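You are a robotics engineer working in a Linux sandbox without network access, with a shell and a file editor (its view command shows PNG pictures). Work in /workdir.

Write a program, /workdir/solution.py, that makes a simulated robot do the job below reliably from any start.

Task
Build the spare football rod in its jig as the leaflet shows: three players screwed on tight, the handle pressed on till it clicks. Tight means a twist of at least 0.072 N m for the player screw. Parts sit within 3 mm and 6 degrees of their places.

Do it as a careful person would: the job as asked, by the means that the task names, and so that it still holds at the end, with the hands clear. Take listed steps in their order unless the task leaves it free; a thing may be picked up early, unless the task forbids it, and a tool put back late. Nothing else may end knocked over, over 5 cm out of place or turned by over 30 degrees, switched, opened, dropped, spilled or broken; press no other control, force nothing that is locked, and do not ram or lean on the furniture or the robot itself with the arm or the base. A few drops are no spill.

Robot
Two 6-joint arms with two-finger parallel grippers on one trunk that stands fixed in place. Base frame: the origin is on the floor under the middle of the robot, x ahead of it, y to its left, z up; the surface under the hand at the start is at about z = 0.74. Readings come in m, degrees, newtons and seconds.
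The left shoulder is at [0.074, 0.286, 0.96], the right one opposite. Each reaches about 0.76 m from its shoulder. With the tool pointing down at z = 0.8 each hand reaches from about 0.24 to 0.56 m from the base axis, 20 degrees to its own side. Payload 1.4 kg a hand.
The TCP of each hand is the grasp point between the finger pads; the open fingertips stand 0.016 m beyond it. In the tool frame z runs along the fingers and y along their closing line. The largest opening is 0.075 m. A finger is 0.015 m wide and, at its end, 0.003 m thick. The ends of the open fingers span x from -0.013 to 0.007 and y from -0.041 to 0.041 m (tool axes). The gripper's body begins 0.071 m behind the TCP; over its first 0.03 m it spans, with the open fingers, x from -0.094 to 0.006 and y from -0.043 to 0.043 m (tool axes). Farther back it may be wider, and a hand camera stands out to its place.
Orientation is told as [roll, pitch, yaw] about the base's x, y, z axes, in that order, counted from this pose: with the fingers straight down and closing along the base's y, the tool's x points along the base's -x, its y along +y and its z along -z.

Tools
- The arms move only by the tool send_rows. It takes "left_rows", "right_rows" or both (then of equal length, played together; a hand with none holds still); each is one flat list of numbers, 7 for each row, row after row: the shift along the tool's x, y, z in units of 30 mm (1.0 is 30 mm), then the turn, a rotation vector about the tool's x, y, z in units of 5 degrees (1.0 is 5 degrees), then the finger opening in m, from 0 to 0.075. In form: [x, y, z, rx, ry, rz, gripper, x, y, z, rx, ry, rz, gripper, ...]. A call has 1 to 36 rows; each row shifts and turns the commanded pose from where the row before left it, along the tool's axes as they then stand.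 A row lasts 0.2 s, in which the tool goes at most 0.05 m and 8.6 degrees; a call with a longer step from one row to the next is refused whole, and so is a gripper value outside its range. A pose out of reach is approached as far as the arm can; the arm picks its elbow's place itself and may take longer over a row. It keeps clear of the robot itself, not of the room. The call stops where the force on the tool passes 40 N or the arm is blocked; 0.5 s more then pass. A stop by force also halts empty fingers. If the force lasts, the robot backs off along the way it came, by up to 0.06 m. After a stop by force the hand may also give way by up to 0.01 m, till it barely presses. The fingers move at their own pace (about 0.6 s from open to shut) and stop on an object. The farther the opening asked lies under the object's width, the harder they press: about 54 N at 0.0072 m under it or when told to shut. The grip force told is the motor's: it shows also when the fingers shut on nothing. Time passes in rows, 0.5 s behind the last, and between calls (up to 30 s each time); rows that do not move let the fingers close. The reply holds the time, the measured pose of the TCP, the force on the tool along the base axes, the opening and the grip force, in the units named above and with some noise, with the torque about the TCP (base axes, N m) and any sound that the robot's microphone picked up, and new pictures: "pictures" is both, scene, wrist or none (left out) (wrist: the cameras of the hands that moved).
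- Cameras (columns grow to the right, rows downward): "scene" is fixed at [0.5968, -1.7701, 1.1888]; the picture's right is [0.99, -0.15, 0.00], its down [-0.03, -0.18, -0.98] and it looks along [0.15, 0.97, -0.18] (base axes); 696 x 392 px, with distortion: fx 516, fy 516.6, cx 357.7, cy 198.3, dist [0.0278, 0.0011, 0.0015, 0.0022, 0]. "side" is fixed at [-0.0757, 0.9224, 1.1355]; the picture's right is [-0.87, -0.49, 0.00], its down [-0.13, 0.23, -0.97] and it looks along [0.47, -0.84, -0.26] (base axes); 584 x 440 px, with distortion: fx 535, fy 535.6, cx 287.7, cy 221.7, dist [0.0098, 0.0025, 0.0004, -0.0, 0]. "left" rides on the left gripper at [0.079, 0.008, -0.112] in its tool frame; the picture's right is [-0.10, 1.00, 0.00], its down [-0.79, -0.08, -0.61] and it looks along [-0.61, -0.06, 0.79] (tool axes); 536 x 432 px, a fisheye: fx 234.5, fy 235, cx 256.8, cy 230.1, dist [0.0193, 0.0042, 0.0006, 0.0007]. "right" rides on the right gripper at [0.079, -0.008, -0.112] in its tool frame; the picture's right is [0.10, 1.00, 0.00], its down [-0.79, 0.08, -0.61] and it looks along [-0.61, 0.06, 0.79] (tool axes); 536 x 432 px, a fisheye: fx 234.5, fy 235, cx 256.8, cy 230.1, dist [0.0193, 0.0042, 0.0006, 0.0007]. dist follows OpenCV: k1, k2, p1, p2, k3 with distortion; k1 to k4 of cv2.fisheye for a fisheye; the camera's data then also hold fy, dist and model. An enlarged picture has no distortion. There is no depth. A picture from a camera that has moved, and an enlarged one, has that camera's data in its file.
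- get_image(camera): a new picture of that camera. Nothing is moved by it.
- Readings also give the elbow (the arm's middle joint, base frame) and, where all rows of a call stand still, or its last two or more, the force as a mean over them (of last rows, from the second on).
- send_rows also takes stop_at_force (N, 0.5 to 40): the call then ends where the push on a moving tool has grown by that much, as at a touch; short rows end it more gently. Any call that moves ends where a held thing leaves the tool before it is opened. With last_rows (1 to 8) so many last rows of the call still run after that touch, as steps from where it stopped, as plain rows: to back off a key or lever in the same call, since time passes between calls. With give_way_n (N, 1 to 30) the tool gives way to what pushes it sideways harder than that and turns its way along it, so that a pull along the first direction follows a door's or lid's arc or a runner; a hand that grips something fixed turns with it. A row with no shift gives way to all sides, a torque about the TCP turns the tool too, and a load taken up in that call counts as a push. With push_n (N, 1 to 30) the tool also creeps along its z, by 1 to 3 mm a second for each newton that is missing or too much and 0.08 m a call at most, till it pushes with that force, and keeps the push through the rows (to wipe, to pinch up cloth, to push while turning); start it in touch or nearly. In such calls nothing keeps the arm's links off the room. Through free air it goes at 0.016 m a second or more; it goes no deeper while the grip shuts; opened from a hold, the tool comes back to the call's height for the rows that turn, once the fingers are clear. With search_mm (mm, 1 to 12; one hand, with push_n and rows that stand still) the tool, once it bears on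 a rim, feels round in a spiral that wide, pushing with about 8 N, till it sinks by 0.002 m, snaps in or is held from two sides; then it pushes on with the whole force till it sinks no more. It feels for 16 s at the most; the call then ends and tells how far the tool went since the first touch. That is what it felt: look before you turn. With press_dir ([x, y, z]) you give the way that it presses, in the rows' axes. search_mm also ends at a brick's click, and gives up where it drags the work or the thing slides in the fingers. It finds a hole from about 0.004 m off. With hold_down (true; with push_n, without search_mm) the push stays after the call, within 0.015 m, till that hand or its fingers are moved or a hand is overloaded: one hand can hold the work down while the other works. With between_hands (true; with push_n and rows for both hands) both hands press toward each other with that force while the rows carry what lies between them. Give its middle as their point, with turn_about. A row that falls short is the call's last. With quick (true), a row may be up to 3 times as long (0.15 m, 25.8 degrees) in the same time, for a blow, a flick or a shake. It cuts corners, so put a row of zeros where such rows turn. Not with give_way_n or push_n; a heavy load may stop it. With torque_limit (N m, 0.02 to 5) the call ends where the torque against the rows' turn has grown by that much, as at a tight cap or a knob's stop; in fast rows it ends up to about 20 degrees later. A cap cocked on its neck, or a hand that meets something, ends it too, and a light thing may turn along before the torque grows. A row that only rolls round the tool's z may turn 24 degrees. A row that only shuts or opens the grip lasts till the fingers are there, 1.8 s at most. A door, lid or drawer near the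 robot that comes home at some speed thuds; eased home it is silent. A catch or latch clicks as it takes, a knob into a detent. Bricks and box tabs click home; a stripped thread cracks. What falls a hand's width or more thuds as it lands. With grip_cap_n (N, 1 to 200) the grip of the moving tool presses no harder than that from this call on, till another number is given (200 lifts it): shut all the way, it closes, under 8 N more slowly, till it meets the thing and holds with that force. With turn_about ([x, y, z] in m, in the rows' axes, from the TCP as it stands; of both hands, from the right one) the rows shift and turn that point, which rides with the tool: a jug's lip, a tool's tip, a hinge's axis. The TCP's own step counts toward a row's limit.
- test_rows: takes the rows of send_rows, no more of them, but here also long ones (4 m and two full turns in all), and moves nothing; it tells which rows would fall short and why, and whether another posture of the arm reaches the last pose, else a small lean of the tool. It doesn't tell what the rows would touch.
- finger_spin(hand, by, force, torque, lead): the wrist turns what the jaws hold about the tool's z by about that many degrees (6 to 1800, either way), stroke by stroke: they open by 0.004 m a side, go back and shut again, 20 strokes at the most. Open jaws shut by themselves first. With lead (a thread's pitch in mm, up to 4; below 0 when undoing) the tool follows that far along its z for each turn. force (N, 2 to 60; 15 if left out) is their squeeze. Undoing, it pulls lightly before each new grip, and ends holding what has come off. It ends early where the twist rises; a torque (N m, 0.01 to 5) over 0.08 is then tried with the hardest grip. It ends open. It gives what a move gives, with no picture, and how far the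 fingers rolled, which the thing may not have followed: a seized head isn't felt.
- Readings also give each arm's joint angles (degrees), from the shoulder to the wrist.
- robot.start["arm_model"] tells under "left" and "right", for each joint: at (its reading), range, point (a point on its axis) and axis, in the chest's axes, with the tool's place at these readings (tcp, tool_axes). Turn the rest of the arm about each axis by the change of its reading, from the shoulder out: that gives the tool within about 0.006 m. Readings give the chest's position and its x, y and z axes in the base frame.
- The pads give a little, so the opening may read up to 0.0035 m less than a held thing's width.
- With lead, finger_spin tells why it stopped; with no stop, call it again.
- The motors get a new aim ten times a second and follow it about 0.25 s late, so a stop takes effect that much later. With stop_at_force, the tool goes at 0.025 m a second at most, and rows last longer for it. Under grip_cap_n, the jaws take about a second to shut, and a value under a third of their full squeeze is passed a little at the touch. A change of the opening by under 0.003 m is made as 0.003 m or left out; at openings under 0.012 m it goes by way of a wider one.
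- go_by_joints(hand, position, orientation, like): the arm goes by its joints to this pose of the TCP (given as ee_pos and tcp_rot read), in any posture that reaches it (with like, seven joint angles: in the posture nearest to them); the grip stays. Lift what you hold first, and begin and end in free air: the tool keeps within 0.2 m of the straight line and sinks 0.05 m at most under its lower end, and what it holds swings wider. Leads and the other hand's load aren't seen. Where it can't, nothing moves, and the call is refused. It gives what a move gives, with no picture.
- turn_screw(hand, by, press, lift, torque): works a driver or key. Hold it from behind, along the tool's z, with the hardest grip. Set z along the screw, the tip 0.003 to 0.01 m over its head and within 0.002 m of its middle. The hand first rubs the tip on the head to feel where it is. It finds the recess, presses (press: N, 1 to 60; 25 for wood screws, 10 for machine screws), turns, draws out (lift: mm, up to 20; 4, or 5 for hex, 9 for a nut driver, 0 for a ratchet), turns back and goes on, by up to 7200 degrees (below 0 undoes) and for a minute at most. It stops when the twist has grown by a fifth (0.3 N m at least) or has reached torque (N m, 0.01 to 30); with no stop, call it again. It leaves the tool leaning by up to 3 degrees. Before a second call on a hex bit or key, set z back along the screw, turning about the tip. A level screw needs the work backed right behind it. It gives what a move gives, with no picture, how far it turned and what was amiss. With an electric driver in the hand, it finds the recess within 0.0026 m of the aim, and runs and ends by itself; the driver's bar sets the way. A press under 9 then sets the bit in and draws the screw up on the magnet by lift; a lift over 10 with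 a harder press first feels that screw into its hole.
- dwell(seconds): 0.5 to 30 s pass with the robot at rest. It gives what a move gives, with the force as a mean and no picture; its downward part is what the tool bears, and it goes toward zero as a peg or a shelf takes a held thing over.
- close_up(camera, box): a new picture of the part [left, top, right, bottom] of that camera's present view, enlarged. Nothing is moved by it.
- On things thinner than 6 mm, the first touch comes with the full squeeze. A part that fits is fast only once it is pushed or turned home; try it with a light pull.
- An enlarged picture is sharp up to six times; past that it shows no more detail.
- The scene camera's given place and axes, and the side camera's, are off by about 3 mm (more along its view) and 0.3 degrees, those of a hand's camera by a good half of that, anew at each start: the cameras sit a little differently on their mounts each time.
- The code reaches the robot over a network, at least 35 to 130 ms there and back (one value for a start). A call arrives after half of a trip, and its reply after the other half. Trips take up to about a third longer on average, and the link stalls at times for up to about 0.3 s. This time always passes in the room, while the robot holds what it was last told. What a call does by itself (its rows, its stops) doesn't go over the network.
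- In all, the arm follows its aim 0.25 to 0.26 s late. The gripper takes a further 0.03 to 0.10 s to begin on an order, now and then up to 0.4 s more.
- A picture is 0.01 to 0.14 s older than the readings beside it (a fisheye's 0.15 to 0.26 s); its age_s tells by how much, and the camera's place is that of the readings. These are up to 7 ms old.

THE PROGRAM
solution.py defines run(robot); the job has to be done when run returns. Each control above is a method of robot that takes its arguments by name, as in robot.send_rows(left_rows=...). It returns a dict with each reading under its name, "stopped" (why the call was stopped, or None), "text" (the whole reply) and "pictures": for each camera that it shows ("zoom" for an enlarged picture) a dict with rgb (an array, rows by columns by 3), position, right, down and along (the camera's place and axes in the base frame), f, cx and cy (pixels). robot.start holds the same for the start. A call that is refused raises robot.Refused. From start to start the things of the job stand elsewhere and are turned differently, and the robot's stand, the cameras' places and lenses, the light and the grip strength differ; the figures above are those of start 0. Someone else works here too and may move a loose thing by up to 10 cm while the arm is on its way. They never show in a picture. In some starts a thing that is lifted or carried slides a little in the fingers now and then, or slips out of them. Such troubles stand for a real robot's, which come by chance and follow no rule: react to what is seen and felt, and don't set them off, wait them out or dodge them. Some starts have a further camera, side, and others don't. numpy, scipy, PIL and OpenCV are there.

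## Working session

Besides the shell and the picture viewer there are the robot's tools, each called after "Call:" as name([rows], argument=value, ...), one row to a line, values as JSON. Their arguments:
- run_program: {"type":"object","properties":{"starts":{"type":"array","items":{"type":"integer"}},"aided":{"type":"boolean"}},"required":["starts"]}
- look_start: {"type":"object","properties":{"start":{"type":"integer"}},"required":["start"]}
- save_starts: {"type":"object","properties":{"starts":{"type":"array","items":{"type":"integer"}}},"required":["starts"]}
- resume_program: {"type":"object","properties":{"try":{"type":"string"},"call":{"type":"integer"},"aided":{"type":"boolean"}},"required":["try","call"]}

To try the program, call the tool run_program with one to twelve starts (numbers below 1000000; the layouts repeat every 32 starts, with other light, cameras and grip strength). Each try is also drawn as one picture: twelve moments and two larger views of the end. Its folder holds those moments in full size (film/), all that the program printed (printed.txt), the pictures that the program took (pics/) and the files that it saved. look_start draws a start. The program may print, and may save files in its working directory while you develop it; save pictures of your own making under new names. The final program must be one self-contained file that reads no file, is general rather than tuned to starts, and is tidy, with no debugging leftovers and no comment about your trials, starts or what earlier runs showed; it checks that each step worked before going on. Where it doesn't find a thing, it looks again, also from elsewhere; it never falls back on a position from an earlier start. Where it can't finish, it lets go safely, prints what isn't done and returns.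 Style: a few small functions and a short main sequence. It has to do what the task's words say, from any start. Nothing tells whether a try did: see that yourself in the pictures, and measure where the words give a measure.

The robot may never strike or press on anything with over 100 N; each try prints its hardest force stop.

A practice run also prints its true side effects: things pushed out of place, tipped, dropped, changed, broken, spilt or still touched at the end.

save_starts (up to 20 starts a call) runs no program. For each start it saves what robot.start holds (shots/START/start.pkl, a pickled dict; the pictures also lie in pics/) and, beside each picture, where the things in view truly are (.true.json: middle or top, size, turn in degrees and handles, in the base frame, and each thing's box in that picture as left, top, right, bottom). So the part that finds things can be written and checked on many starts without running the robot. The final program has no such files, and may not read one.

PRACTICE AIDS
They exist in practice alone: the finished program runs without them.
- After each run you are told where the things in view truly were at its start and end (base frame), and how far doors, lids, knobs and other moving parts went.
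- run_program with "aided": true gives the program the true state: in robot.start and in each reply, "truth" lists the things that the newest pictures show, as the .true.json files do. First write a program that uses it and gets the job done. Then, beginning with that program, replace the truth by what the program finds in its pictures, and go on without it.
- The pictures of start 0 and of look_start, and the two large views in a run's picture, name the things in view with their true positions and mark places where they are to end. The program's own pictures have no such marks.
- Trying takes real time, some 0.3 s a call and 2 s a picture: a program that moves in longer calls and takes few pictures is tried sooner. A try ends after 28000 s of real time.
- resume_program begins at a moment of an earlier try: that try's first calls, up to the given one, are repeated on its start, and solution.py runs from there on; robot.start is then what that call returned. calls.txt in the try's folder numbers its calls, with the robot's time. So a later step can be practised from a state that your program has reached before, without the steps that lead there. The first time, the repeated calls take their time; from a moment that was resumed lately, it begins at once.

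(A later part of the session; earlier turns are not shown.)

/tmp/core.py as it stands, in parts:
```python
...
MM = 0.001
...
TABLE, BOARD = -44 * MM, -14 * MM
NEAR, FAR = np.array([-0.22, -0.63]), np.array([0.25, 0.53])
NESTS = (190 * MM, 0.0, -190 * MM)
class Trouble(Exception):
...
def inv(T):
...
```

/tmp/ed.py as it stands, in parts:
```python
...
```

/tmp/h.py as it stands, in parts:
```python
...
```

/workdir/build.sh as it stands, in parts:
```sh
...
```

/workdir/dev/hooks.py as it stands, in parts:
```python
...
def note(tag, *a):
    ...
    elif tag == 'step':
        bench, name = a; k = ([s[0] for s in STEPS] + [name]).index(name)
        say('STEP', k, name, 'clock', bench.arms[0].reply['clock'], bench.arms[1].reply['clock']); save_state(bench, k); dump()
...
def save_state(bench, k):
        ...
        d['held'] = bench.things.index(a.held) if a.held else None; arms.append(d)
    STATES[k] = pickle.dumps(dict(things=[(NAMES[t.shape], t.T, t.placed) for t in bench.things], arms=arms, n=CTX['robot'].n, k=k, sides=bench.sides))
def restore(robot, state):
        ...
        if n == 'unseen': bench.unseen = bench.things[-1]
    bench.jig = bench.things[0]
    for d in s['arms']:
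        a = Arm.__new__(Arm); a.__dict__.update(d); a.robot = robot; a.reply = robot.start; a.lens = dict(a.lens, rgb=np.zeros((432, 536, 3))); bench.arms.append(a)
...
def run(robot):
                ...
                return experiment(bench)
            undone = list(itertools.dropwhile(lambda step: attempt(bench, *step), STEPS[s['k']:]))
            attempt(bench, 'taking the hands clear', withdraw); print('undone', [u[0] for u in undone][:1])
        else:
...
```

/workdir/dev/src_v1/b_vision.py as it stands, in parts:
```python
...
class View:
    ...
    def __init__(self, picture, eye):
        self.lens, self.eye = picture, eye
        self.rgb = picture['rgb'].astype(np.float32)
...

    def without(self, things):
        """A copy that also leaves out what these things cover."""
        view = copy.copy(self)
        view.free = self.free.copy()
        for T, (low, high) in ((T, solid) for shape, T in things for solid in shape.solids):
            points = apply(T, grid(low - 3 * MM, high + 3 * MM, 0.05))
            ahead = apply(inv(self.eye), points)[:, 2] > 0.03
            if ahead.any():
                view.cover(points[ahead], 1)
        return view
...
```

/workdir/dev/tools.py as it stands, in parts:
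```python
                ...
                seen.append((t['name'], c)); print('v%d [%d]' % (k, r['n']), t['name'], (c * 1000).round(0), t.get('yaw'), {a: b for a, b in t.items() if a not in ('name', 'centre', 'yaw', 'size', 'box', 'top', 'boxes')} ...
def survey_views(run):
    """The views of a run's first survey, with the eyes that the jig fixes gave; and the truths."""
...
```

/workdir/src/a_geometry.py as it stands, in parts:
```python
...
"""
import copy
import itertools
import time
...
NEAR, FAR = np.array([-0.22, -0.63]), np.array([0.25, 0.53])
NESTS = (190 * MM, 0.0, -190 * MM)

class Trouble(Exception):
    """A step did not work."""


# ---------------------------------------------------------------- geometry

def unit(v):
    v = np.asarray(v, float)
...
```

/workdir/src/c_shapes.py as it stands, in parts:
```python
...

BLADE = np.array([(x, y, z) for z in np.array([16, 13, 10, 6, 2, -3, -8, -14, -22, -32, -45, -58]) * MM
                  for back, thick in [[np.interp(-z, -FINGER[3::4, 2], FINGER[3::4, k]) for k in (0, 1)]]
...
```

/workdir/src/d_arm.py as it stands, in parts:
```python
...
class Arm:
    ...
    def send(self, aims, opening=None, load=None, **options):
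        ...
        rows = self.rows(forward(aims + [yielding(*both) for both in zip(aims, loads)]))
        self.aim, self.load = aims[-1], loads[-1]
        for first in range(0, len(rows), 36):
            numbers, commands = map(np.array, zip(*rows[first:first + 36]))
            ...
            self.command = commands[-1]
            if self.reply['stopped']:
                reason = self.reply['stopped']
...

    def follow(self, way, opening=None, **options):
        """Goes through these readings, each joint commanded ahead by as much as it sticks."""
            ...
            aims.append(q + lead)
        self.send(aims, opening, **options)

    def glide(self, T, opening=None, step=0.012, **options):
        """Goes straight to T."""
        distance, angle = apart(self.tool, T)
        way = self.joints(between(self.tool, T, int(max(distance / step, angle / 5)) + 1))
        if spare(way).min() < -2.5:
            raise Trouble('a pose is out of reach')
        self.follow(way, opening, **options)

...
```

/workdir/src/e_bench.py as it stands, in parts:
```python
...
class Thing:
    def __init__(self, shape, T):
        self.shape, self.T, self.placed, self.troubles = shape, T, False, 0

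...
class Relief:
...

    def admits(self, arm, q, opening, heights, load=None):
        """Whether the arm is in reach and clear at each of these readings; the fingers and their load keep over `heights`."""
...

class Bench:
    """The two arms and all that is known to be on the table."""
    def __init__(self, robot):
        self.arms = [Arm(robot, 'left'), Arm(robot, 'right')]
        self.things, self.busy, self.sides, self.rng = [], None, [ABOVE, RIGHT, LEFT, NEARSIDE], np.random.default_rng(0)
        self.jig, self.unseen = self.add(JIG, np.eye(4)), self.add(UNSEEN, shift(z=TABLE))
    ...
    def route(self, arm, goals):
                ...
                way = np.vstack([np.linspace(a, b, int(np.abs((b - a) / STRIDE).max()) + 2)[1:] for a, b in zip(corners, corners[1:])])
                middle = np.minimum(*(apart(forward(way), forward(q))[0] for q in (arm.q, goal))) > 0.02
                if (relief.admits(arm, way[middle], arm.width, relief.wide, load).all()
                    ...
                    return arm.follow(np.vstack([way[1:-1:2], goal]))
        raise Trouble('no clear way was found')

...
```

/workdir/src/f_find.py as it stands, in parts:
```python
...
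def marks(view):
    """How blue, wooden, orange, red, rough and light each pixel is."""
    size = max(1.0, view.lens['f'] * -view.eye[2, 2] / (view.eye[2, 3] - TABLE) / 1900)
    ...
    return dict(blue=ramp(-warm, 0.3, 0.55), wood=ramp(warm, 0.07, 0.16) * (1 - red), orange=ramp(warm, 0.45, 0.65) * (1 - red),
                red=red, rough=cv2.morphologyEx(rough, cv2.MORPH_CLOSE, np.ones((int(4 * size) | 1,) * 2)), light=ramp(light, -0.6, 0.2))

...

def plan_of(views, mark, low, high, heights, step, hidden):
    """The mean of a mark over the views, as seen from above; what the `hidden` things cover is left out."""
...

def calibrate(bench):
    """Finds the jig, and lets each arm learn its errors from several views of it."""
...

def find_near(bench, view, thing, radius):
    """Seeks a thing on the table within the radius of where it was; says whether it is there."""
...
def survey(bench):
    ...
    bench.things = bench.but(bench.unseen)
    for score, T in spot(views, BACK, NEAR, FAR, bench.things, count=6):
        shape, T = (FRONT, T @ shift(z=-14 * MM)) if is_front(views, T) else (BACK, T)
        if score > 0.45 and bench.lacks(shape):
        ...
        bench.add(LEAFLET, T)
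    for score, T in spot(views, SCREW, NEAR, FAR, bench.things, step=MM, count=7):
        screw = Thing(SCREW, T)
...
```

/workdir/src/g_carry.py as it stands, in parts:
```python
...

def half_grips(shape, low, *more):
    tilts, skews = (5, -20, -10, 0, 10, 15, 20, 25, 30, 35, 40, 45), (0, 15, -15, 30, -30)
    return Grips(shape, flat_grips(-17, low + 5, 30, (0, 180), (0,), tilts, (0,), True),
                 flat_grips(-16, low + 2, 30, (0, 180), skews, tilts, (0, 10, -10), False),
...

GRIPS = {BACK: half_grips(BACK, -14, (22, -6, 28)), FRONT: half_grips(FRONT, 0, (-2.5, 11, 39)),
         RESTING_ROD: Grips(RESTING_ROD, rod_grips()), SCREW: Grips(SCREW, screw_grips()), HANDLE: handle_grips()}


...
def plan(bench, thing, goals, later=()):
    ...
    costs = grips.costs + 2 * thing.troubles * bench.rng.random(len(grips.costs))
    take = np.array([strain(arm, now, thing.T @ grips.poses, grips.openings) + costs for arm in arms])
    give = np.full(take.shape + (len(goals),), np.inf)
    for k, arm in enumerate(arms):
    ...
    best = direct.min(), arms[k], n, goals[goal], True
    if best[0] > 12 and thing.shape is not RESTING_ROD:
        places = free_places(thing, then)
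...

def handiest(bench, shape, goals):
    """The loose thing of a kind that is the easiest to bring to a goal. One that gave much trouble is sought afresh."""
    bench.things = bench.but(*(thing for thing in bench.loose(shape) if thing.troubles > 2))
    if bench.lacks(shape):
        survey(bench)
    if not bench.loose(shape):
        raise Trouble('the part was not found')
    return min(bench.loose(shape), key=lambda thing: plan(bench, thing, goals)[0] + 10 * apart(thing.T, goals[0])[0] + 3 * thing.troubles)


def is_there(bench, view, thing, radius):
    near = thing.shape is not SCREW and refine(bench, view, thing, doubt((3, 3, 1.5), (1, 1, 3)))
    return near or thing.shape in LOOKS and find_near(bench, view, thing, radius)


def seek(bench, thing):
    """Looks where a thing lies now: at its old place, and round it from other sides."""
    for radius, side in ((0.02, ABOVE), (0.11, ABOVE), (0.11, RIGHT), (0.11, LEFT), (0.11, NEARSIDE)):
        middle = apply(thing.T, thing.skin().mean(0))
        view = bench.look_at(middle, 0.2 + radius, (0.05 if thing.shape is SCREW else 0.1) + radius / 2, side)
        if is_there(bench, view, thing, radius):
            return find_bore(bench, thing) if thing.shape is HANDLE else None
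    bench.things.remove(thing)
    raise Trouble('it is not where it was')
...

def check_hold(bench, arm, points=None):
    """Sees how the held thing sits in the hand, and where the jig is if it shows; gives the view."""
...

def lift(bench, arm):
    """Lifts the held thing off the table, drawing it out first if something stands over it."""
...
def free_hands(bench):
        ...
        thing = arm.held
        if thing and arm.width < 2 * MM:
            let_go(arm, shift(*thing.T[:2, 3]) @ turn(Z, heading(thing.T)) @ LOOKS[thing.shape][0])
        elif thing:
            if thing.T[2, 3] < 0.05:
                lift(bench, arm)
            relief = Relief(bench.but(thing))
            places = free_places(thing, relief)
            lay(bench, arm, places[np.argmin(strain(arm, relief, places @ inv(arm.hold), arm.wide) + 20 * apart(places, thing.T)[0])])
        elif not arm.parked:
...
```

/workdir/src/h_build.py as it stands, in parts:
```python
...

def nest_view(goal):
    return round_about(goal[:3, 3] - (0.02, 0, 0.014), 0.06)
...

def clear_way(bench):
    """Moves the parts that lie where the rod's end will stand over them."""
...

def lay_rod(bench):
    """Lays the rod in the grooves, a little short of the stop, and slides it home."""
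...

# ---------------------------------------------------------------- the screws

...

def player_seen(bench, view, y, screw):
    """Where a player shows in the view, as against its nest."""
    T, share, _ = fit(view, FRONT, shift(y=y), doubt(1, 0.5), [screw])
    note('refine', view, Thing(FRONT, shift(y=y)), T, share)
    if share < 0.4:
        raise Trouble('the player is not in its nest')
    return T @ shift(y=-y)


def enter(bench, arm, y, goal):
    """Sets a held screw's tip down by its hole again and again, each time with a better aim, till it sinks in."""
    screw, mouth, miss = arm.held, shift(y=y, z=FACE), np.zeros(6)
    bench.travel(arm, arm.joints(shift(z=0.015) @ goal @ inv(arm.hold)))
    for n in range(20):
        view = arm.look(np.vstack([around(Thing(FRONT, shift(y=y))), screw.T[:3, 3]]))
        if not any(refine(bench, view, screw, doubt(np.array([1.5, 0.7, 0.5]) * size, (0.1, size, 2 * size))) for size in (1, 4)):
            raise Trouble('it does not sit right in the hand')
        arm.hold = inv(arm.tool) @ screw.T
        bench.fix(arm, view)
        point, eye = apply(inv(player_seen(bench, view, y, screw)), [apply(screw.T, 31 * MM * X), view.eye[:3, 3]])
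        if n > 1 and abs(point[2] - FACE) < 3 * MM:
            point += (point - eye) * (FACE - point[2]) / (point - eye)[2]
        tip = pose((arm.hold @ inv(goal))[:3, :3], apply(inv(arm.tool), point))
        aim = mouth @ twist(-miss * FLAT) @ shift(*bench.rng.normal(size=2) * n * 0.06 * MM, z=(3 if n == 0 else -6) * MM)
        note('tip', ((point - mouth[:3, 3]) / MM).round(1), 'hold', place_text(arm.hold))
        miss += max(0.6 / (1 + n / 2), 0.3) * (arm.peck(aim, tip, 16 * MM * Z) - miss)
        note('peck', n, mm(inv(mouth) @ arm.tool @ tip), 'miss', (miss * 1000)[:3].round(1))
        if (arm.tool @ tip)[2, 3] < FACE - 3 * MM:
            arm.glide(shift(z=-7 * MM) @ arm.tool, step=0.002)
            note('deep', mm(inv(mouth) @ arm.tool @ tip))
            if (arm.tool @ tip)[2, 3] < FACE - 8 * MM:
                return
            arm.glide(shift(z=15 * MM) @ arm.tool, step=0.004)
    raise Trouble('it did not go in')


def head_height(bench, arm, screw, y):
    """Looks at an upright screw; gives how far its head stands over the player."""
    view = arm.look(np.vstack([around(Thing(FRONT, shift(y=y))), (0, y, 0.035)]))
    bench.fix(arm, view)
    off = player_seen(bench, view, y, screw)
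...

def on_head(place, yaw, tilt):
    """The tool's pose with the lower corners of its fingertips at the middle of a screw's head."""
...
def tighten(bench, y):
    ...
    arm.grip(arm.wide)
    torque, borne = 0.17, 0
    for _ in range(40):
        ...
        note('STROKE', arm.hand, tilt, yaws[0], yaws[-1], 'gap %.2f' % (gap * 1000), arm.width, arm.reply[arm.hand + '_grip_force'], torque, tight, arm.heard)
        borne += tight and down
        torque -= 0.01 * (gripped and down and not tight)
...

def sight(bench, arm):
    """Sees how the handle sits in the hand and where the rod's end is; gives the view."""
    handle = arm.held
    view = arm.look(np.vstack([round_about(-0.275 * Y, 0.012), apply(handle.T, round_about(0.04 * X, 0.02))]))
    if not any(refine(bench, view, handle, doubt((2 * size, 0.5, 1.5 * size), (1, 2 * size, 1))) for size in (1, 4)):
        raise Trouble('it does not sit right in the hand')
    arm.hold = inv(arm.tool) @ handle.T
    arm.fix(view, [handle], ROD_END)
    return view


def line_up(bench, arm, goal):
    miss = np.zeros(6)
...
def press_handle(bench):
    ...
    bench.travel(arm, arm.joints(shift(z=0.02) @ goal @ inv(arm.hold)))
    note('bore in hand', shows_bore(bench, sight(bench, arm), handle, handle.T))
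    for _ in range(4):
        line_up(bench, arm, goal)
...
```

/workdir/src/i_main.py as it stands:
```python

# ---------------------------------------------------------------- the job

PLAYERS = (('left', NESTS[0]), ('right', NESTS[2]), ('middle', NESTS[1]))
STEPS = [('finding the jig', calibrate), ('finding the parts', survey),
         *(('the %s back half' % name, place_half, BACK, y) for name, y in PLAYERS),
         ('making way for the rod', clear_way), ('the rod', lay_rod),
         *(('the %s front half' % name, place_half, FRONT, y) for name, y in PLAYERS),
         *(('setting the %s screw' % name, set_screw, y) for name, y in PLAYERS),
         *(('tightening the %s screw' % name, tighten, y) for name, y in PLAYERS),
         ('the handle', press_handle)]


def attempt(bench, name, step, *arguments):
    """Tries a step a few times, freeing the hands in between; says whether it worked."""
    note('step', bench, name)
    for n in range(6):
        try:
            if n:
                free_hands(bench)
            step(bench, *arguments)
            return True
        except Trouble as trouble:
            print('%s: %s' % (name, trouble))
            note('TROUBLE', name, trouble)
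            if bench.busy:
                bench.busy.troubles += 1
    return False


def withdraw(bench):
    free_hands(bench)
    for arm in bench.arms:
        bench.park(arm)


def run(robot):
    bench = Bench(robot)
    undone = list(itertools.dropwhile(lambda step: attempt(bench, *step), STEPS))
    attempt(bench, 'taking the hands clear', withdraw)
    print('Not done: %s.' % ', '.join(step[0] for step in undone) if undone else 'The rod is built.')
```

```bash
cd /workdir && cp -r src dev/src_v2 && cat > /tmp/e.py <<'EOF'
exec(open('/workdir/dev/ed.py').read())
A,B,C,D,E,F,G,H,I=[f'/workdir/src/{n}.py' for n in 'a_geometry b_vision c_shapes d_arm e_bench f_find g_carry h_build i_main'.split()]
sub(A,'import copy\nimport itertools','import collections\nimport contextlib\nimport copy\nimport itertools')
sub(A,'''    """A step did not work."""
''','''    """A step did not work."""


class OutOfReach(Trouble):
    """The arm cannot make a move, and has not begun it."""
''')
sub(A,'NESTS = (190','BOARD_NEAR, BOARD_FAR = np.array([-0.092, -0.235]), np.array([0.05, 0.29])\nNESTS = (190')
# vision
sub(B,'''    def without(self, things):
        """A copy that also leaves out what these things cover."""''','''    def without(self, things, floor=TABLE):
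        """A copy that also leaves out what these things cover; what makes up the floor itself covers nothing."""''')
sub(B,'''            if ahead.any():
''','''            if ahead.any() and not (high - low)[1] > 0.4 > 0 > high[2] - floor:
''') if False else None
sub(B,'''        for T, (low, high) in ((T, solid) for shape, T in things for solid in shape.solids):
            points = apply(T, grid(low - 3 * MM, high + 3 * MM, 0.05))
            ahead = apply(inv(self.eye), points)[:, 2] > 0.03
            if ahead.any():''','''        for T, (low, high) in ((T, solid) for shape, T in things for solid in shape.solids):
            points = apply(T, grid(low - 3 * MM, high + 3 * MM, 0.05))
            ahead = apply(inv(self.eye), points)[:, 2] > 0.03
            if ahead.any() and points[:, 2].max() > floor + 4 * MM:''')
# hand model
between_(C,'BLADE = np.array','WRIST = ','''def finger_skin(heights):
    back, thick = (np.interp(-np.array(heights) * MM, -FINGER[3::4, 2], FINGER[3::4, k]) for k in (0, 1))
    return np.array([(x, y, z * MM) for z, b, t in zip(heights, back, thick) for x in np.linspace(6 * MM, b, 4) for y in (0, t)])


BLADE, SHANK = finger_skin((16, 13, 10, 6, 2, -3, -8, -14)), finger_skin(range(-21, -70, -9))
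''')
# arm
between_(D,'        self.aim, self.load = aims[-1], loads[-1]\n','            if self.reply[\'stopped\']','''        if spare(aims).min() < min(-2.5, spare(self.aim) - 1):
            raise OutOfReach('a pose is out of reach')
        for first in range(0, len(rows), 36):
            numbers, commands = map(np.array, zip(*rows[first:first + 36]))
            order = {self.hand + '_rows': numbers.ravel().tolist()}
            if apart(self.command, commands)[0].max() > 0.03 and 'fall short' in self.call('test_rows', **order)['text']:
                raise OutOfReach('the arm cannot go that way')
            self.read(self.call('send_rows', **order, **options))
            self.command, self.load = commands[-1], loads[-1]
            self.aim = aims[-1] if first + 36 >= len(rows) else self.q
''')
sub(D,'''        way = self.joints(between(self.tool, T, int(max(distance / step, angle / 5)) + 1))
        if spare(way).min() < -2.5:
            raise Trouble('a pose is out of reach')
        self.follow(way, opening, **options)''','''        self.follow(self.joints(between(self.tool, T, int(max(distance / step, angle / 5)) + 1)))''')
sub(D,'def glide(self, T, opening=None, step=0.012, **options):','def glide(self, T, step=0.012):')
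sub(D,'def follow(self, way, opening=None, **options):','def follow(self, way, **options):')
sub(D,'self.send(aims, opening, **options)','self.send(aims, **options)')
# bench
sub(E,'self.shape, self.T, self.placed, self.troubles = shape, T, False, 0','self.shape, self.T, self.placed, self.troubles, self.shunned = shape, T, False, 0, []')
between_(E,'    def admits(','class Bench','''    def admits(self, arm, q, opening, heights, load=None, margin=0):
        """Whether the arm is in reach and clear at each of these readings; the fingertips and their load keep over `heights`."""
        fine = arm.reaches(q)
        tool, chain = arm.at(q[fine]), frames(q[fine] + arm.error[OFFSET])
        forearm = np.linspace(chain[2][..., :3, 3], chain[3][..., :3, 3], 8, axis=-2) + arm.error[BASE] - 0.05 * Z
        opening, margin = (np.broadcast_to(value, fine.shape)[fine] for value in (opening, margin))
        parts = [(over, finger(side, opening[:, None, None], part)) for over, part in ((heights, BLADE), (self.wide, SHANK)) for side in (1, -1)]
        parts += [(self.wide, WRIST)] + ([] if load is None else [(heights, load)])
        room = [self.room(over, apply(tool, part)) for over, part in parts] + [self.room(self.wide, forearm)]
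        fine[fine] = np.min(room, 0) > margin
        return fine


''')
sub(E,"self.things, self.busy, self.sides, self.rng = [], None, [ABOVE, RIGHT, LEFT, NEARSIDE], np.random.default_rng(0)","self.things, self.done, self.busy = [], set(), None\n        self.sides, self.rng = [ABOVE, RIGHT, LEFT, NEARSIDE], np.random.default_rng(0)")
between_(E,'                middle = np.minimum(','        raise Trouble(\'no clear way','''                out = np.minimum(*(apart(forward(way), forward(q))[0] for q in (arm.q, goal)))
                middle, margin = out > 0.02, np.clip(0.4 * (out - 0.03), 0, 0.022)
                if (relief.admits(arm, way[middle], arm.width, relief.wide, load, margin[middle]).all()
                        and relief.admits(arm, way[:-1][~middle[:-1]][1:], arm.width, relief.tight, load).all()):
                    with contextlib.suppress(OutOfReach):
                        return arm.follow(np.vstack([way[1:-1:2], goal]))
                    break
''')
# finding
between_(F,'def plan_of(','def calibrate','''def plan_of(views, mark, low, high, heights, step, hidden, floor=TABLE):
    """The mean of a mark over the views, as seen from above; what the `hidden` things cover is left out."""
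    x, y = np.meshgrid(np.arange(low[0], high[0], step), np.arange(low[1], high[1], step), indexing='ij')
    total, weight = np.zeros(x.shape), np.full(x.shape, 0.01)
    for view in views:
        view.marks = view.marks or marks(view)
        bare = view.without(hidden, floor)
        pixels = [view.project(np.stack([x, y, np.full(x.shape, floor + z * MM)], -1)) for z in heights]
        seen = np.all([bare.sees(p) for p in pixels], 0) / ((x - view.eye[0, 3]) ** 2 + (y - view.eye[1, 3]) ** 2 + 0.01) ** 2
        total += seen * np.min([sample(view.marks[mark], p) for p in pixels], 0)
        weight += seen
    return (total / weight * (x > NEAR[0]) * (y > NEAR[1]) * (y < FAR[1])).astype(np.float32)


def spot(views, shape, low, high, hidden=(), headings=range(0, 360, 8), step=1.5 * MM, count=1, floor=TABLE):
    """The likeliest places of a thing that lies on the floor between two corners, with their scores (1 is a full match)."""
    origin, heights, patches = LOOKS[shape]
    corners = np.array([(x, y, 0) for _, a, b, w, _ in patches for x in (a, b) for y in (w, -w)]) * MM
    reach = np.ceil(np.abs(apply(turn(Z, list(headings)), corners)).max((0, 1))[:2] / step).astype(int)
    plans = {mark: plan_of(views, mark, low - reach * step, high + reach * step, heights, step, hidden, floor) for mark in {p[0] for p in patches}}
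    cells = np.stack(np.meshgrid(*(np.arange(-n, n + 1) * step / MM for n in reach), indexing='ij'), -1)
    best = way = -1.0
    for angle in headings:
        x, y = np.moveaxis(cells @ turn(Z, angle)[:2, :2], -1, 0)
        paint = {mark: np.zeros(x.shape, np.float32) for mark in plans}
        for mark, a, b, w, weight in patches:
            paint[mark] += (weight - paint[mark]) * np.clip(0.5 + np.minimum(np.minimum(x - a, b - x), w - np.abs(y)) * MM / step, 0, 1)
        score = sum(cv2.matchTemplate(plans[mark], paint[mark], cv2.TM_CCORR) for mark in plans) / sum(p[p > 0].sum() for p in paint.values())
        way, best = np.where(score > best, angle, way), np.maximum(score, best)
    found = []
    for _ in range(count):
        cell = np.unravel_index(best.argmax(), best.shape)
        place = shift(*(low + np.array(cell) * step), floor - TABLE) @ turn(Z, way[cell])
        found.append((best[cell], place @ origin))
        cv2.fillConvexPoly(best, cv2.convexHull(((apply(place, corners)[:, 1::-1] - low[::-1]) / step).astype(np.int32)), -1)
    return found


''')
sub(B,'self.lens, self.eye = picture, eye','self.lens, self.eye, self.marks = picture, eye, None')
sub(F,'''"""How blue, wooden, orange, red, rough and light each pixel is."""''','''"""How blue, wooden, orange, red and rough each pixel is."""''')
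sub(F,", light=ramp(light, -0.6, 0.2))",")")
between_(F,'def find_near(','def survey','''def find_near(bench, view, thing, radius, turned=180):
    """Seeks a thing within the radius of where it was, on the table or on the board; says whether it is there."""
    place, small = thing.T @ inv(LOOKS[thing.shape][0]), thing.shape is SCREW
    floors = [(TABLE, NEAR - 0.01, FAR), (BOARD, BOARD_NEAR, BOARD_FAR)][::-1 if place[2, 3] > 0.02 else 1]
    for floor, low, high in floors[:1 if radius < 0.05 else 2]:
        low, high = np.maximum(place[:2, 3] - radius, low), np.minimum(place[:2, 3] + radius, high)
        headings = heading(place) + np.arange(-turned, turned + 1, 4 if small else 8)
        if (high > low + 2 * MM).all():
            (score, T), = spot([view], thing.shape, low, high, bench.but(thing, bench.unseen), headings, (0.5 if small else 1.5) * MM, 1, floor)
            note('near', view, thing, T, score)
            if score > 0.55:
                thing.T = T @ turn(Z, 180 * (thing.shape is HANDLE and T[:3, 0] @ thing.T[:3, 0] < 0))
                return small or refine(bench, view, thing, doubt((3, 3, 1.5), (10 if thing.shape is HANDLE else 1, 1, 5)))
    return False


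def find_halves(bench, views):
    """A front has a light stripe where a back is blue."""
    for score, T in spot(views, BACK, NEAR, FAR, bench.things, count=6):
        stripe = apply(T, -16 * MM * X)[:2]
        front = plan_of(views, 'blue', stripe - 2 * MM, stripe + 3 * MM, (13,), MM, ()).mean() < 0.75
        shape, T = (FRONT, T @ shift(z=-14 * MM)) if front else (BACK, T)
        if score > 0.45 and bench.lacks(shape):
            bench.add(shape, T)


def find_block(bench, views, shape):
    """Of the places that look like wood, takes the one where most of the block's outline shows."""
    fits = []
    for headings, count in (((0, 90), 5), (range(0, 180, 3), 2)):
        for _, T in spot(views, shape, NEAR, FAR, bench.things, headings, count=count):
            view = max(views, key=lambda view: len(outline(view, shape, T, bench.things)[0]))
            fits.append(fit(view, shape, T, doubt((6, 6, 1), (0.5, 0.5, 6)), bench.things))
    T, share, _ = max(fits, key=lambda found: found[1])
    note('block', place_text(T), share)
    if share > 0.6:
        bench.add(shape, T)


def find_fixtures(bench, views):
    """Finds the rod in its rest, the leaflet behind it, and the tools and their blocks."""
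    for shape in filter(bench.lacks, (TOOL_BLOCK, SCREW_BLOCK)):
        find_block(bench, views, shape)
    if bench.lacks(LEAFLET):
        (_, T), = spot(views, RESTING_ROD, np.array([0.05, -0.15]), np.array([0.25, 0.25]), bench.things, np.arange(75, 105, 0.5))
        bench.add(RESTING_ROD, T)
        (_, T), = spot(views, LEAFLET, np.array([T[0, 3] + 0.03, 0]), np.array([0.3, 0.06]), bench.things, range(-16, 17))
        bench.add(LEAFLET, T)


def find_on_board(bench):
    """Looks the jig's board over for parts that have fallen on it."""
    for y in NESTS:
        view = bench.look_at(np.array([-0.02, y, BOARD]), 0.25, 0.12, bench.sides[0])
        for shape in filter(bench.lacks, (BACK, FRONT, HANDLE, SCREW)):
            thing = Thing(shape, shift(-0.02, y, BOARD - TABLE) @ LOOKS[shape][0])
            if find_near(bench, view, thing, 0.11):
                bench.things.append(thing)


''')
between_(F,'    for score, T in spot(views, BACK, NEAR, FAR, bench.things, count=6):\n        shape, T = (FRONT, T @ shift(z=-14 * MM)) if is_front','    for score, T in spot(views, SCREW','''    find_halves(bench, views)
    for shape in filter(bench.lacks, (HANDLE, SCREWDRIVER)):
        (score, T), = spot(views, shape, NEAR, FAR, bench.things, range(0, 360, 3))
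        if score > 0.5:
            bench.add(shape, T)
    find_fixtures(bench, views)
''')
# carrying
sub(G,'def half_grips(shape, low, *more):','def half_grips(shape, low, tips, *more):')
sub(G,'flat_grips(-17, low + 5, 30,','flat_grips(-17, tips, 30,')
sub(G,'half_grips(BACK, -14, (22, -6, 28)), FRONT: half_grips(FRONT, 0, (-2.5, 11, 39))','half_grips(BACK, -14, -6, (22, -6, 28)), FRONT: half_grips(FRONT, 0, 5, (-2.5, 11, 39))')
sub(G,'SCREW: Grips(SCREW, screw_grips()), HANDLE: handle_grips()}','SCREW: Grips(SCREW, screw_grips()), HANDLE: handle_grips()}\nGRIPS[ROD] = GRIPS[RESTING_ROD]')
sub(G,'''    take = np.array([strain(arm, now, thing.T @ grips.poses, grips.openings) + costs for arm in arms])
''','''    failed = sum(12 * (apart(thing.T @ grips.poses, tool)[1] < 18) for tool in thing.shunned)
    take = np.array([strain(arm, now, thing.T @ grips.poses, grips.openings) + costs + failed for arm in arms])
''')
sub(G,'if best[0] > 12 and thing.shape is not RESTING_ROD:','if best[0] > 12 and thing.shape not in (ROD, RESTING_ROD):')
between_(G,'def handiest(','def seek(','''def handiest(bench, shape, goals):
    """The loose thing of a kind that lies in the way at its goal, or else is the easiest to bring there.
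    One that gave much trouble on the table is sought afresh."""
    bench.things = bench.but(*(thing for thing in bench.loose(shape) if thing.troubles > 2 and thing.T[2, 3] < -0.02))
    for look in (survey, find_on_board):
        if not bench.loose(shape):
            look(bench)
    if not bench.loose(shape):
        raise Trouble('the part was not found')
    away = {thing: apart(thing.T, goals[0])[0] for thing in bench.loose(shape)}
    return min(away, key=lambda thing: (away[thing] > 0.045, plan(bench, thing, goals)[0] + 10 * away[thing] + 3 * thing.troubles))


def is_there(bench, view, thing, radius, turned=180):
    """Finds a thing at or near its old place; one that lies on the jig may lie aslant."""
    doubts = [doubt((3, 3, 1.5), (1, 1, 3))] + [doubt((6, 10, 4), (6, 4, 6))] * bool(thing.T[2, 3] > -0.01)
    near = thing.shape is not SCREW and any(refine(bench, view, thing, unsure) for unsure in doubts)
    return near or thing.shape in LOOKS and find_near(bench, view, thing, radius, turned)


''')
between_(G,'def check_hold(','def lift(','''def check_hold(bench, arm, points, unsure):
    """Sees how the held thing sits in the hand; gives the view."""
    view = arm.look(points)
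    if not any(refine(bench, view, arm.held, unsure * size ** 2) for size in (1, 4)):
        raise Trouble('it does not sit right in the hand')
    arm.hold = inv(arm.tool) @ arm.held.T
    return view


def sliding(arm):
    """How a thing may slide and turn between the pads."""
    between_pads = carried(shift(z=-0.01) @ arm.hold)
    return between_pads @ doubt((1.5, 0.5, 1.5), (1, 3, 1)) @ between_pads.T


def reach_for(bench, arm, thing, n):
    """Brings the open fingers round a thing, for its nth grip, looking twice on the way."""
    grips, small = GRIPS[thing.shape], thing.shape is SCREW
    grip, up = grips.poses[n], upward(thing.T @ grips.poses[n])
    bench.travel(arm, arm.joints(pose(p=HOVER * up) @ thing.T @ grip))
    arm.wide = grips.openings[n]
    arm.grip(arm.wide)
    for lift in (16 * MM, 0):
        view = arm.look(around(thing), 20)
        hidden = small and view.without(bench.but(thing)).sees(view.project(around(thing))).mean() < 0.7
        if hidden:
            bench.fix(arm, view)
        elif not is_there(bench, view, thing, 0.012, 24):
            raise Trouble('it is not where it was')
        arm.land(pose(p=lift * up) @ thing.T @ grip, (3 if lift else 1.3) * MM, small and not lift)
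    note('grip', arm, thing, grip)
    if apart(arm.tool, thing.T @ grip)[0] > 7 * MM:
        raise Trouble('the hand does not get down to it')


def take(bench, arm, thing, n):
    """Shuts the hand on a thing that lies there, with its nth grip."""
    grips = GRIPS[thing.shape]
    grip, (under, over) = grips.poses[n], (3.7, 2) if grips.fine[n] else (6.5, 12)
    thing.shunned.append(thing.T @ grip)
    reach_for(bench, arm, thing, n)
    if thing.shape is SCREW:
        thing.T = shift(z=apply(arm.tool, TIP * Z)[2] - apply(thing.T @ grip, TIP * Z)[2]) @ thing.T
    off = untwist(inv(thing.T @ grip) @ arm.tool) * (1, 0, 1, 0, 1, 0)
    arm.grip(0)
    note('width', arm.width)
    if not -under * MM < arm.width - grips.widths[n] < over * MM:
        raise Trouble('the fingers did not shut on it')
    arm.held, arm.hold, thing.shunned = thing, inv(grips.shut[n] @ twist(off)), []
    arm.carry()


''')
sub(G,'''            return find_bore(bench, thing) if thing.shape is HANDLE else None
''','''            if apart(before, thing.T)[0] > 0.02:
                thing.shunned = []
            return find_bore(bench, thing) if thing.shape is HANDLE else None
''')
sub(G,'''    for radius, side in ((0.02, ABOVE), (0.11''','''    before = thing.T
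    for radius, side in ((0.02, ABOVE), (0.11''')
between_(G,'        if thing and arm.width < 2 * MM:','            relief = Relief(bench.but(thing))','''        if thing and arm.width < 2 * MM:
            let_go(arm, shift(*thing.T[:2, 3]) @ turn(Z, heading(thing.T)) @ LOOKS.get(thing.shape, [np.eye(4)])[0])
        elif thing and thing.shape is ROD:
            lay(bench, arm, bench.all(ROD_REST)[0].T)
        elif thing:
            if thing.T[2, 3] < 0.05:
                lift(bench, arm)
''')
# building
between_(H,'def nest_view(','def clear_way','''def is_seated(arm, half, goal, tolerance):
    return astray(arm, half, goal) < tolerance and np.degrees(np.arccos(min(half.T[2, 2], 1))) < 1.7


def nest_view(y):
    return round_about((-0.02, y, BOARD), 0.06)


def seat(bench, arm, goal):
    """Sets a held half down on its place again and again, each time with a better aim, till it sinks in."""
    half, miss = arm.held, np.zeros(6)
    bench.travel(arm, arm.joints(shift(z=HOVER) @ goal @ inv(arm.hold)))
    for n in range(17):
        bench.fix(arm, check_hold(bench, arm, np.vstack([around(half), nest_view(goal[1, 3])]), sliding(arm)))
        note('seen', n, mm(inv(goal) @ half.T), 'astray %.1f' % (astray(arm, half, goal) * 1000))
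        if is_seated(arm, half, goal, (1.5 + 0.04 * n) * MM):
            return
        aim = goal @ twist(-miss * FLAT) @ shift(z=(10 if n == 0 else max(-4 - n, -10)) * MM)
        miss += max(0.6 / (1 + n / 2), 0.3) * (arm.peck(aim, arm.hold, 23 * MM * Z) - miss)
    raise Trouble('it did not go in')


def place_half(bench, shape, y):
    arm, goal = fetch(bench, shape, shift(y=y)[None])
    half = arm.held
    seat(bench, arm, goal)
    let_go(arm, goal)
    view = arm.look(np.vstack([around(half), nest_view(y)]))
    bench.fix(arm, view)
    found = refine(bench, view, half, doubt(2, 2))
    note('END', mm(inv(goal) @ half.T), 'astray %.1f' % (astray(arm, half, goal) * 1000))
    if not found or not is_seated(arm, half, goal, 2.2 * MM):
        raise Trouble('it does not lie in its nest')
    half.T, half.placed = goal, True


''')
between_(H,'def lay_rod(','# ---------------------------------------------------------------- the screws','''def take_rod(bench, rod, goal):
    """Takes the rod from its rest, or from where it lies; gives the arm."""
    if not refine(bench, bench.look_at(apply(rod.T, -0.23 * X), 0.22, 0.1), rod, doubt((5, 7, 1), (0.2, 0.2, 1))):
        raise Trouble('the rod is not where it was')
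    cost, arm, n, *_ = plan(bench, rod, goal[None])
    if np.isinf(cost):
        raise Trouble('no grip was found for it')
    note('plan', arm, rod, n, goal, True, cost)
    take(bench, arm, rod, n)
    if rod.shape is RESTING_ROD:
        rod.shape = ROD
        bench.add(ROD_REST, rod.T)
    return arm


def lower_rod(bench, arm, goal):
    """Brings the held rod over the grooves, corrects its aim a few times and sets it down."""
    miss = np.zeros(6)
    for place in (shift(z=0.038 - arm.held.T[2, 3]) @ arm.held.T, shift(z=0.038) @ goal):
        arm.glide(place @ inv(arm.hold), step=0.008)
    for n, height in enumerate((16, 12, 12, -1)):
        hold = arm.hold
        with contextlib.suppress(Trouble):
            bench.fix(arm, check_hold(bench, arm, nest_view(0), sliding(arm)))
        note('hold', mm(inv(hold) @ arm.hold))
        arm.hold = hold @ shift(x=(inv(hold) @ arm.hold)[0, 3])
        miss += 0.8 / (1 + n / 2) * (arm.peck(goal @ twist(-miss) @ shift(z=height * MM), arm.hold, 20 * MM * Z) - miss)
        note('peck', n, mm(inv(goal) @ arm.held.T), 'miss', (miss * 1000)[:3].round(1))


def lay_rod(bench):
    """Lays the rod in the grooves, a little short of the stop, and slides it home."""
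    rod, goal = (bench.all(RESTING_ROD) + bench.all(ROD))[0], shift(y=-6 * MM) @ ROD_HOME
    arm = take_rod(bench, rod, goal)
    middle = apply(arm.hold, -30 * MM * X)
    arm.send([arm.aim] * 3, load=np.array([4.2 * Z, middle]))
    lower_rod(bench, arm, goal)
    for force, y in (((0, 0, -2), -6), ((0, 4, -1), -1), ((0, 10, -1), 2), ((0, 2, -1), 0.5)):
        arm.send([arm.joints(shift(y=y * MM) @ ROD_HOME @ inv(arm.hold))] * 5, load=np.array([force, middle]))
        note('push', force, mm(inv(ROD_HOME) @ rod.T))
    let_go(arm, ROD_HOME)
    found = refine(bench, bench.look_at(NESTS[1] * Y, 0.16, 0.06), rod, doubt((2, 0.3, 0.3), (4, 0.05, 0.05)))
    note('END', mm(inv(ROD_HOME) @ rod.T))
    if not found or abs(rod.T[1, 3]) > 1.2 * MM or apart(rod.T, ROD_HOME)[1] > 12:
        raise Trouble('its holes do not stand over the nests')
    rod.T, rod.placed = ROD_HOME, True


''')
between_(H,'def player_seen(','def on_head(','''def player_seen(bench, view, y, screw):
    """Where a player shows in the view, as against its nest. A front that has been pushed off its place has to be set again."""
    front = min(bench.all(FRONT), key=lambda front: apart(front.T, shift(y=y))[0])
    T, share, _ = fit(view, FRONT, shift(y=y), doubt((1, 1 if screw.placed else 6, 0.5), (0.5, 0.5, 1)), [screw])
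    note('refine', view, front, T, share)
    if not screw.placed and (share < 0.4 or abs(T[1, 3] - y) > 5 * MM):
        front.T, front.placed = T, False
        bench.done.discard((place_half, FRONT, y))
        raise Trouble('the player is not in its nest')
    return T @ shift(y=-y)


def depth(arm, tip):
    return FACE - (arm.tool @ tip)[2, 3]


def sink(arm, tip, y):
    """Presses a screw that stands in a front's hole on through the rod. The front is loose on the rod:
    the screw draws it to and fro till their holes line up. Says whether it went through."""
    over = shift(y=y - (arm.tool @ tip)[1, 3], z=depth(arm, tip) - 13 * MM) @ arm.tool
    for sway in (0, 3, -3, 6, -6, 9, -9):
        arm.glide(shift(y=sway * MM) @ over, step=0.002)
        note('sway', sway, mm(shift(y=-y, z=-FACE) @ arm.tool @ tip))
        if depth(arm, tip) > 10 * MM:
            arm.glide(shift(z=-6 * MM) @ over, step=0.002)
            note('deep', mm(shift(y=-y, z=-FACE) @ arm.tool @ tip))
            break
    return depth(arm, tip) > 13 * MM


def enter(bench, arm, y, goal):
    """Sets a held screw's tip down by its hole again and again, each time with a better aim, till it sinks in."""
    screw, gripped, mouth, miss = arm.held, arm.hold, shift(y=y, z=FACE), np.zeros(6)
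    bench.travel(arm, arm.joints(shift(z=0.015) @ goal @ inv(arm.hold)))
    for n in range(20):
        unsure = doubt((1.5, 0.7, 0.5), (0.1, 1, 2)) if n else doubt((1.5, 0.7, 1), (0.1, 4, 2))
        view = check_hold(bench, arm, np.vstack([around(Thing(FRONT, shift(y=y))), screw.T[:3, 3]]), unsure)
        if abs((inv(gripped) @ arm.hold)[0, 3]) > 4 * MM or apart(gripped, arm.hold)[1] > 18:
            raise Trouble('it has slid in the fingers')
        bench.fix(arm, view)
        off = player_seen(bench, view, y, screw)
        point, eye = apply(inv(off), [apply(screw.T, 31 * MM * X), view.eye[:3, 3]])
        if n > 1 and abs(point[2] - FACE) < 3 * MM:
            point += (point - eye) * (FACE - point[2]) / (point - eye)[2]
        tip = pose((arm.hold @ inv(goal))[:3, :3], apply(inv(arm.tool), point))
        aim = mouth @ twist(-miss * FLAT) @ shift(*bench.rng.normal(size=2) * n * 0.06 * MM, z=(3 if n == 0 else -6) * MM)
        note('tip', ((point - mouth[:3, 3]) / MM).round(1), 'hold', place_text(arm.hold))
        miss += max(0.6 / (1 + n / 2), 0.3) * (arm.peck(aim, tip, 16 * MM * Z) - miss)
        note('peck', n, mm(inv(mouth) @ arm.tool @ tip), 'miss', (miss * 1000)[:3].round(1))
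        if depth(arm, tip) > 3 * MM:
            if sink(arm, tip, y - (off @ mouth)[1, 3] + y):
                return
            arm.glide(shift(z=15 * MM) @ arm.tool, step=0.004)
    raise Trouble('it did not go in')


def head_height(bench, arm, screw, y):
    """Looks at an upright screw; gives how far its head stands over the player, or None if it does not show."""
    view = arm.look(np.vstack([around(Thing(FRONT, shift(y=y))), (0, y, 0.035)]))
    bench.fix(arm, view)
    off = player_seen(bench, view, y, screw)
    others = [Thing(shape, off @ T) for shape, T in ((FRONT, shift(y=y)), (BACK, shift(y=y)), (ROD, ROD_HOME))]
    for higher in (0, 6, 12, -5):
        guess = off @ shift(z=higher * MM) @ screw.T
        seen, share, _ = fit(view, SCREW, guess, doubt((2, 0.15, 0.15), (0.1, 0.5, 0.5)), others)
        note('refine', view, screw, seen, share)
        if share > 0.55:
            screw.T = inv(off) @ guess @ shift(x=(inv(guess) @ seen)[0, 3])
            return screw.T[2, 3] - 4 * MM - FACE


def set_screw(bench, y):
    arm, goal = fetch(bench, SCREW, screw_goals(y))
    screw = arm.held
    enter(bench, arm, y, goal)
    let_go(arm, shift(y=y, z=FACE + 8.2 * MM) @ turn(Y, 90))
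    screw.placed = True
    gap = head_height(bench, arm, screw, y)
    note('END gap', gap)
    if gap is None:
        screw.T, screw.placed = shift(y=y, z=BOARD - TABLE) @ LOOKS[SCREW][0], False
        raise Trouble('no screw stands in the hole')


''')
between_(H,'    torque, borne = 0.17, 0','        borne += tight','''    torque, borne, gap = 0.17, 0, screw.T[2, 3] - 4 * MM - FACE
    for _ in range(40):
        seen = head_height(bench, arm, screw, y)
        gap += 0 if seen is None else 0.6 * (seen - gap)
        screw.T[2, 3] = FACE + 4 * MM + gap
        head = place + max(gap - MM, MM) * Z
        arm.land(on_head(head, yaws[0], tilt), 1.2 * MM)
        arm.grip(0)
        gripped, down = 6 * MM < arm.width < 10 * MM, gap < MM
        tight = gripped and resists(arm, on_head(head, yaws[1:], tilt), float(np.clip(torque, 0.09, 0.14)))
        note('STROKE', arm.hand, tilt, yaws[0], yaws[-1], 'gap %.2f' % (gap * 1000), seen, arm.width, arm.reply[arm.hand + '_grip_force'], torque, tight, arm.heard)
        gap = max(gap - 0.3 * MM * (gripped and not tight), 0)
''')
between_(H,'def sight(','def line_up','''def sight(bench, arm):
    """Sees how the handle sits in the hand and where the rod's end is; gives the view."""
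    points = np.vstack([round_about(-0.275 * Y, 0.012), apply(arm.held.T, round_about(0.04 * X, 0.02))])
    view = check_hold(bench, arm, points, doubt((2, 0.5, 1.5), (1, 2, 1)))
    arm.fix(view, [arm.held], ROD_END)
    return view


''')
sub(H,"    note('bore in hand', shows_bore(bench, sight(bench, arm), handle, handle.T))\n","    if shows_bore(bench, sight(bench, arm), handle, handle.T) is False:\n        raise Trouble('its closed end faces the rod')\n")
open(I,'w').write('''

# ---------------------------------------------------------------- the job

PLAYERS = (('left', NESTS[0]), ('right', NESTS[2]), ('middle', NESTS[1]))
STEPS = {(calibrate,): 'finding the jig', (survey,): 'finding the parts',
         **{(place_half, BACK, y): 'the %s back half' % name for name, y in PLAYERS},
         (clear_way,): 'making way for the rod', (lay_rod,): 'the rod',
         **{(place_half, FRONT, y): 'the %s front half' % name for name, y in PLAYERS},
         **{(set_screw, y): 'setting the %s screw' % name for name, y in PLAYERS},
         **{(tighten, y): 'tightening the %s screw' % name for name, y in PLAYERS},
         (press_handle,): 'the handle'}


def attempt(bench, name, step, *arguments):
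    """Tries a step; says whether it worked."""
    note('step', bench, name)
    try:
        step(bench, *arguments)
    except Trouble as trouble:
        print('%s: %s' % (name, trouble))
        note('TROUBLE', name, trouble)
        return False
    return True


def withdraw(bench):
    free_hands(bench)
    for arm in bench.arms:
        bench.park(arm)


def work(bench):
    """Goes on with the first step that is not done, till all are done or one has failed too often; gives the rest."""
    failures = collections.Counter()
    while True:
        undone = [step for step in STEPS if step not in bench.done]
        if not undone or failures[undone[0]] == 8:
            return [STEPS[step] for step in undone]
        if attempt(bench, STEPS[undone[0]], *undone[0]):
            bench.done.add(undone[0])
            continue
        failures[undone[0]] += 1
        if bench.busy:
            bench.busy.troubles += 1
        any(attempt(bench, 'freeing the hands', free_hands) for _ in range(3))


def run(robot):
    bench = Bench(robot)
    undone = work(bench)
    any(attempt(bench, 'taking the hands clear', withdraw) for _ in range(3))
    print('Not done: %s.' % ', '.join(undone) if undone else 'The rod is built.')
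''')
K='/workdir/dev/hooks.py'
between_(K,"        bench, name = a; k =","    else:\n        say(tag",'''        bench, name = a; names = list(STEPS.values())
        if name in names:
            k = names.index(name); again = sum(1 for key in STATES if key % 100 == k)
            say('STEP', k + 100 * again, name, 'clock', bench.arms[0].reply['clock'], bench.arms[1].reply['clock']); save_state(bench, k + 100 * again); dump()
            if k == 2 and not again:
                for t in bench.things: say('  ', NAMES[t.shape], place_text(t.T))
            if k == CTX.get('until'): raise SystemExit
''')
sub(K,"k=k, sides=bench.sides))","k=k, sides=bench.sides, done=[list(STEPS).index(s) for s in bench.done], more=[(t.troubles, t.shunned) for t in bench.things]))")
sub(K,"    bench.jig = bench.things[0]\n","    bench.jig = bench.things[0]; bench.done = {list(STEPS)[k] for k in s.get('done', range(s['k']))}\n    for t, m in zip(bench.things, s.get('more', ())): t.troubles, t.shunned = m\n")
sub(K,"""            undone = list(itertools.dropwhile(lambda step: attempt(bench, *step), STEPS[s['k']:]))
""","""            undone = work(bench)
""")
sub(K,"[u[0] for u in undone][:1]","undone[:1]")
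EOF
python3 /tmp/e.py && ./build.sh dev/hooks.py && cat > /tmp/t1.py <<'EOF'
exec(open('/workdir/dev/h.py').read())
def note(tag,*a):
    if tag=='block': print('   ',a)
def place_text(T): return str((T[:3,3]*1000).round())+' %.0f'%heading(T)
for run in sys.argv[1:]:
    views,tr=survey_views(run); b=state(run,2); b.things=[t for t in b.things if t.shape in (JIG,HANDLE,SCREWDRIVER)]
    t0=time.time(); find_halves(b,views); find_fixtures(b,views); print(run,len(b.all(BACK)),len(b.all(FRONT)),'%.0f s'%(time.time()-t0))
EOF
python3 /tmp/t1.py 032_start{0,1,2,3,4,10}
```

```text
    ('[  53. -483.   25.] 180', np.float64(0.9594594594594594))
    ('[ -62. -331.  -25.] -0', np.float64(1.0))
032_start0 3 3 6 s
    ('[  53. -487.   26.] -0', np.float64(1.0))
    ('[141. 105. -24.] 4', np.float64(0.4857142857142857))
032_start1 3 3 6 s
    ('[  35. -502.   26.] 90', np.float64(0.5838926174496645))
    ('[ -62. -333.  -24.] -0', np.float64(1.0))
032_start2 3 3 6 s
    ('[  53. -481.   26.] 0', np.float64(0.9142857142857143))
    ('[ -62. -330.  -23.] -0', np.float64(1.0))
032_start3 3 3 6 s
    ('[  53. -486.   26.] -0', np.float64(1.0))
    ('[ -62. -331.  -24.] 0', np.float64(1.0))
032_start4 3 3 6 s
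    ('[  50. -487.   25.] -0', np.float64(1.0))
    ('[ -60. -330.  -24.] 0', np.float64(1.0))
032_start10 3 3 6 s
```

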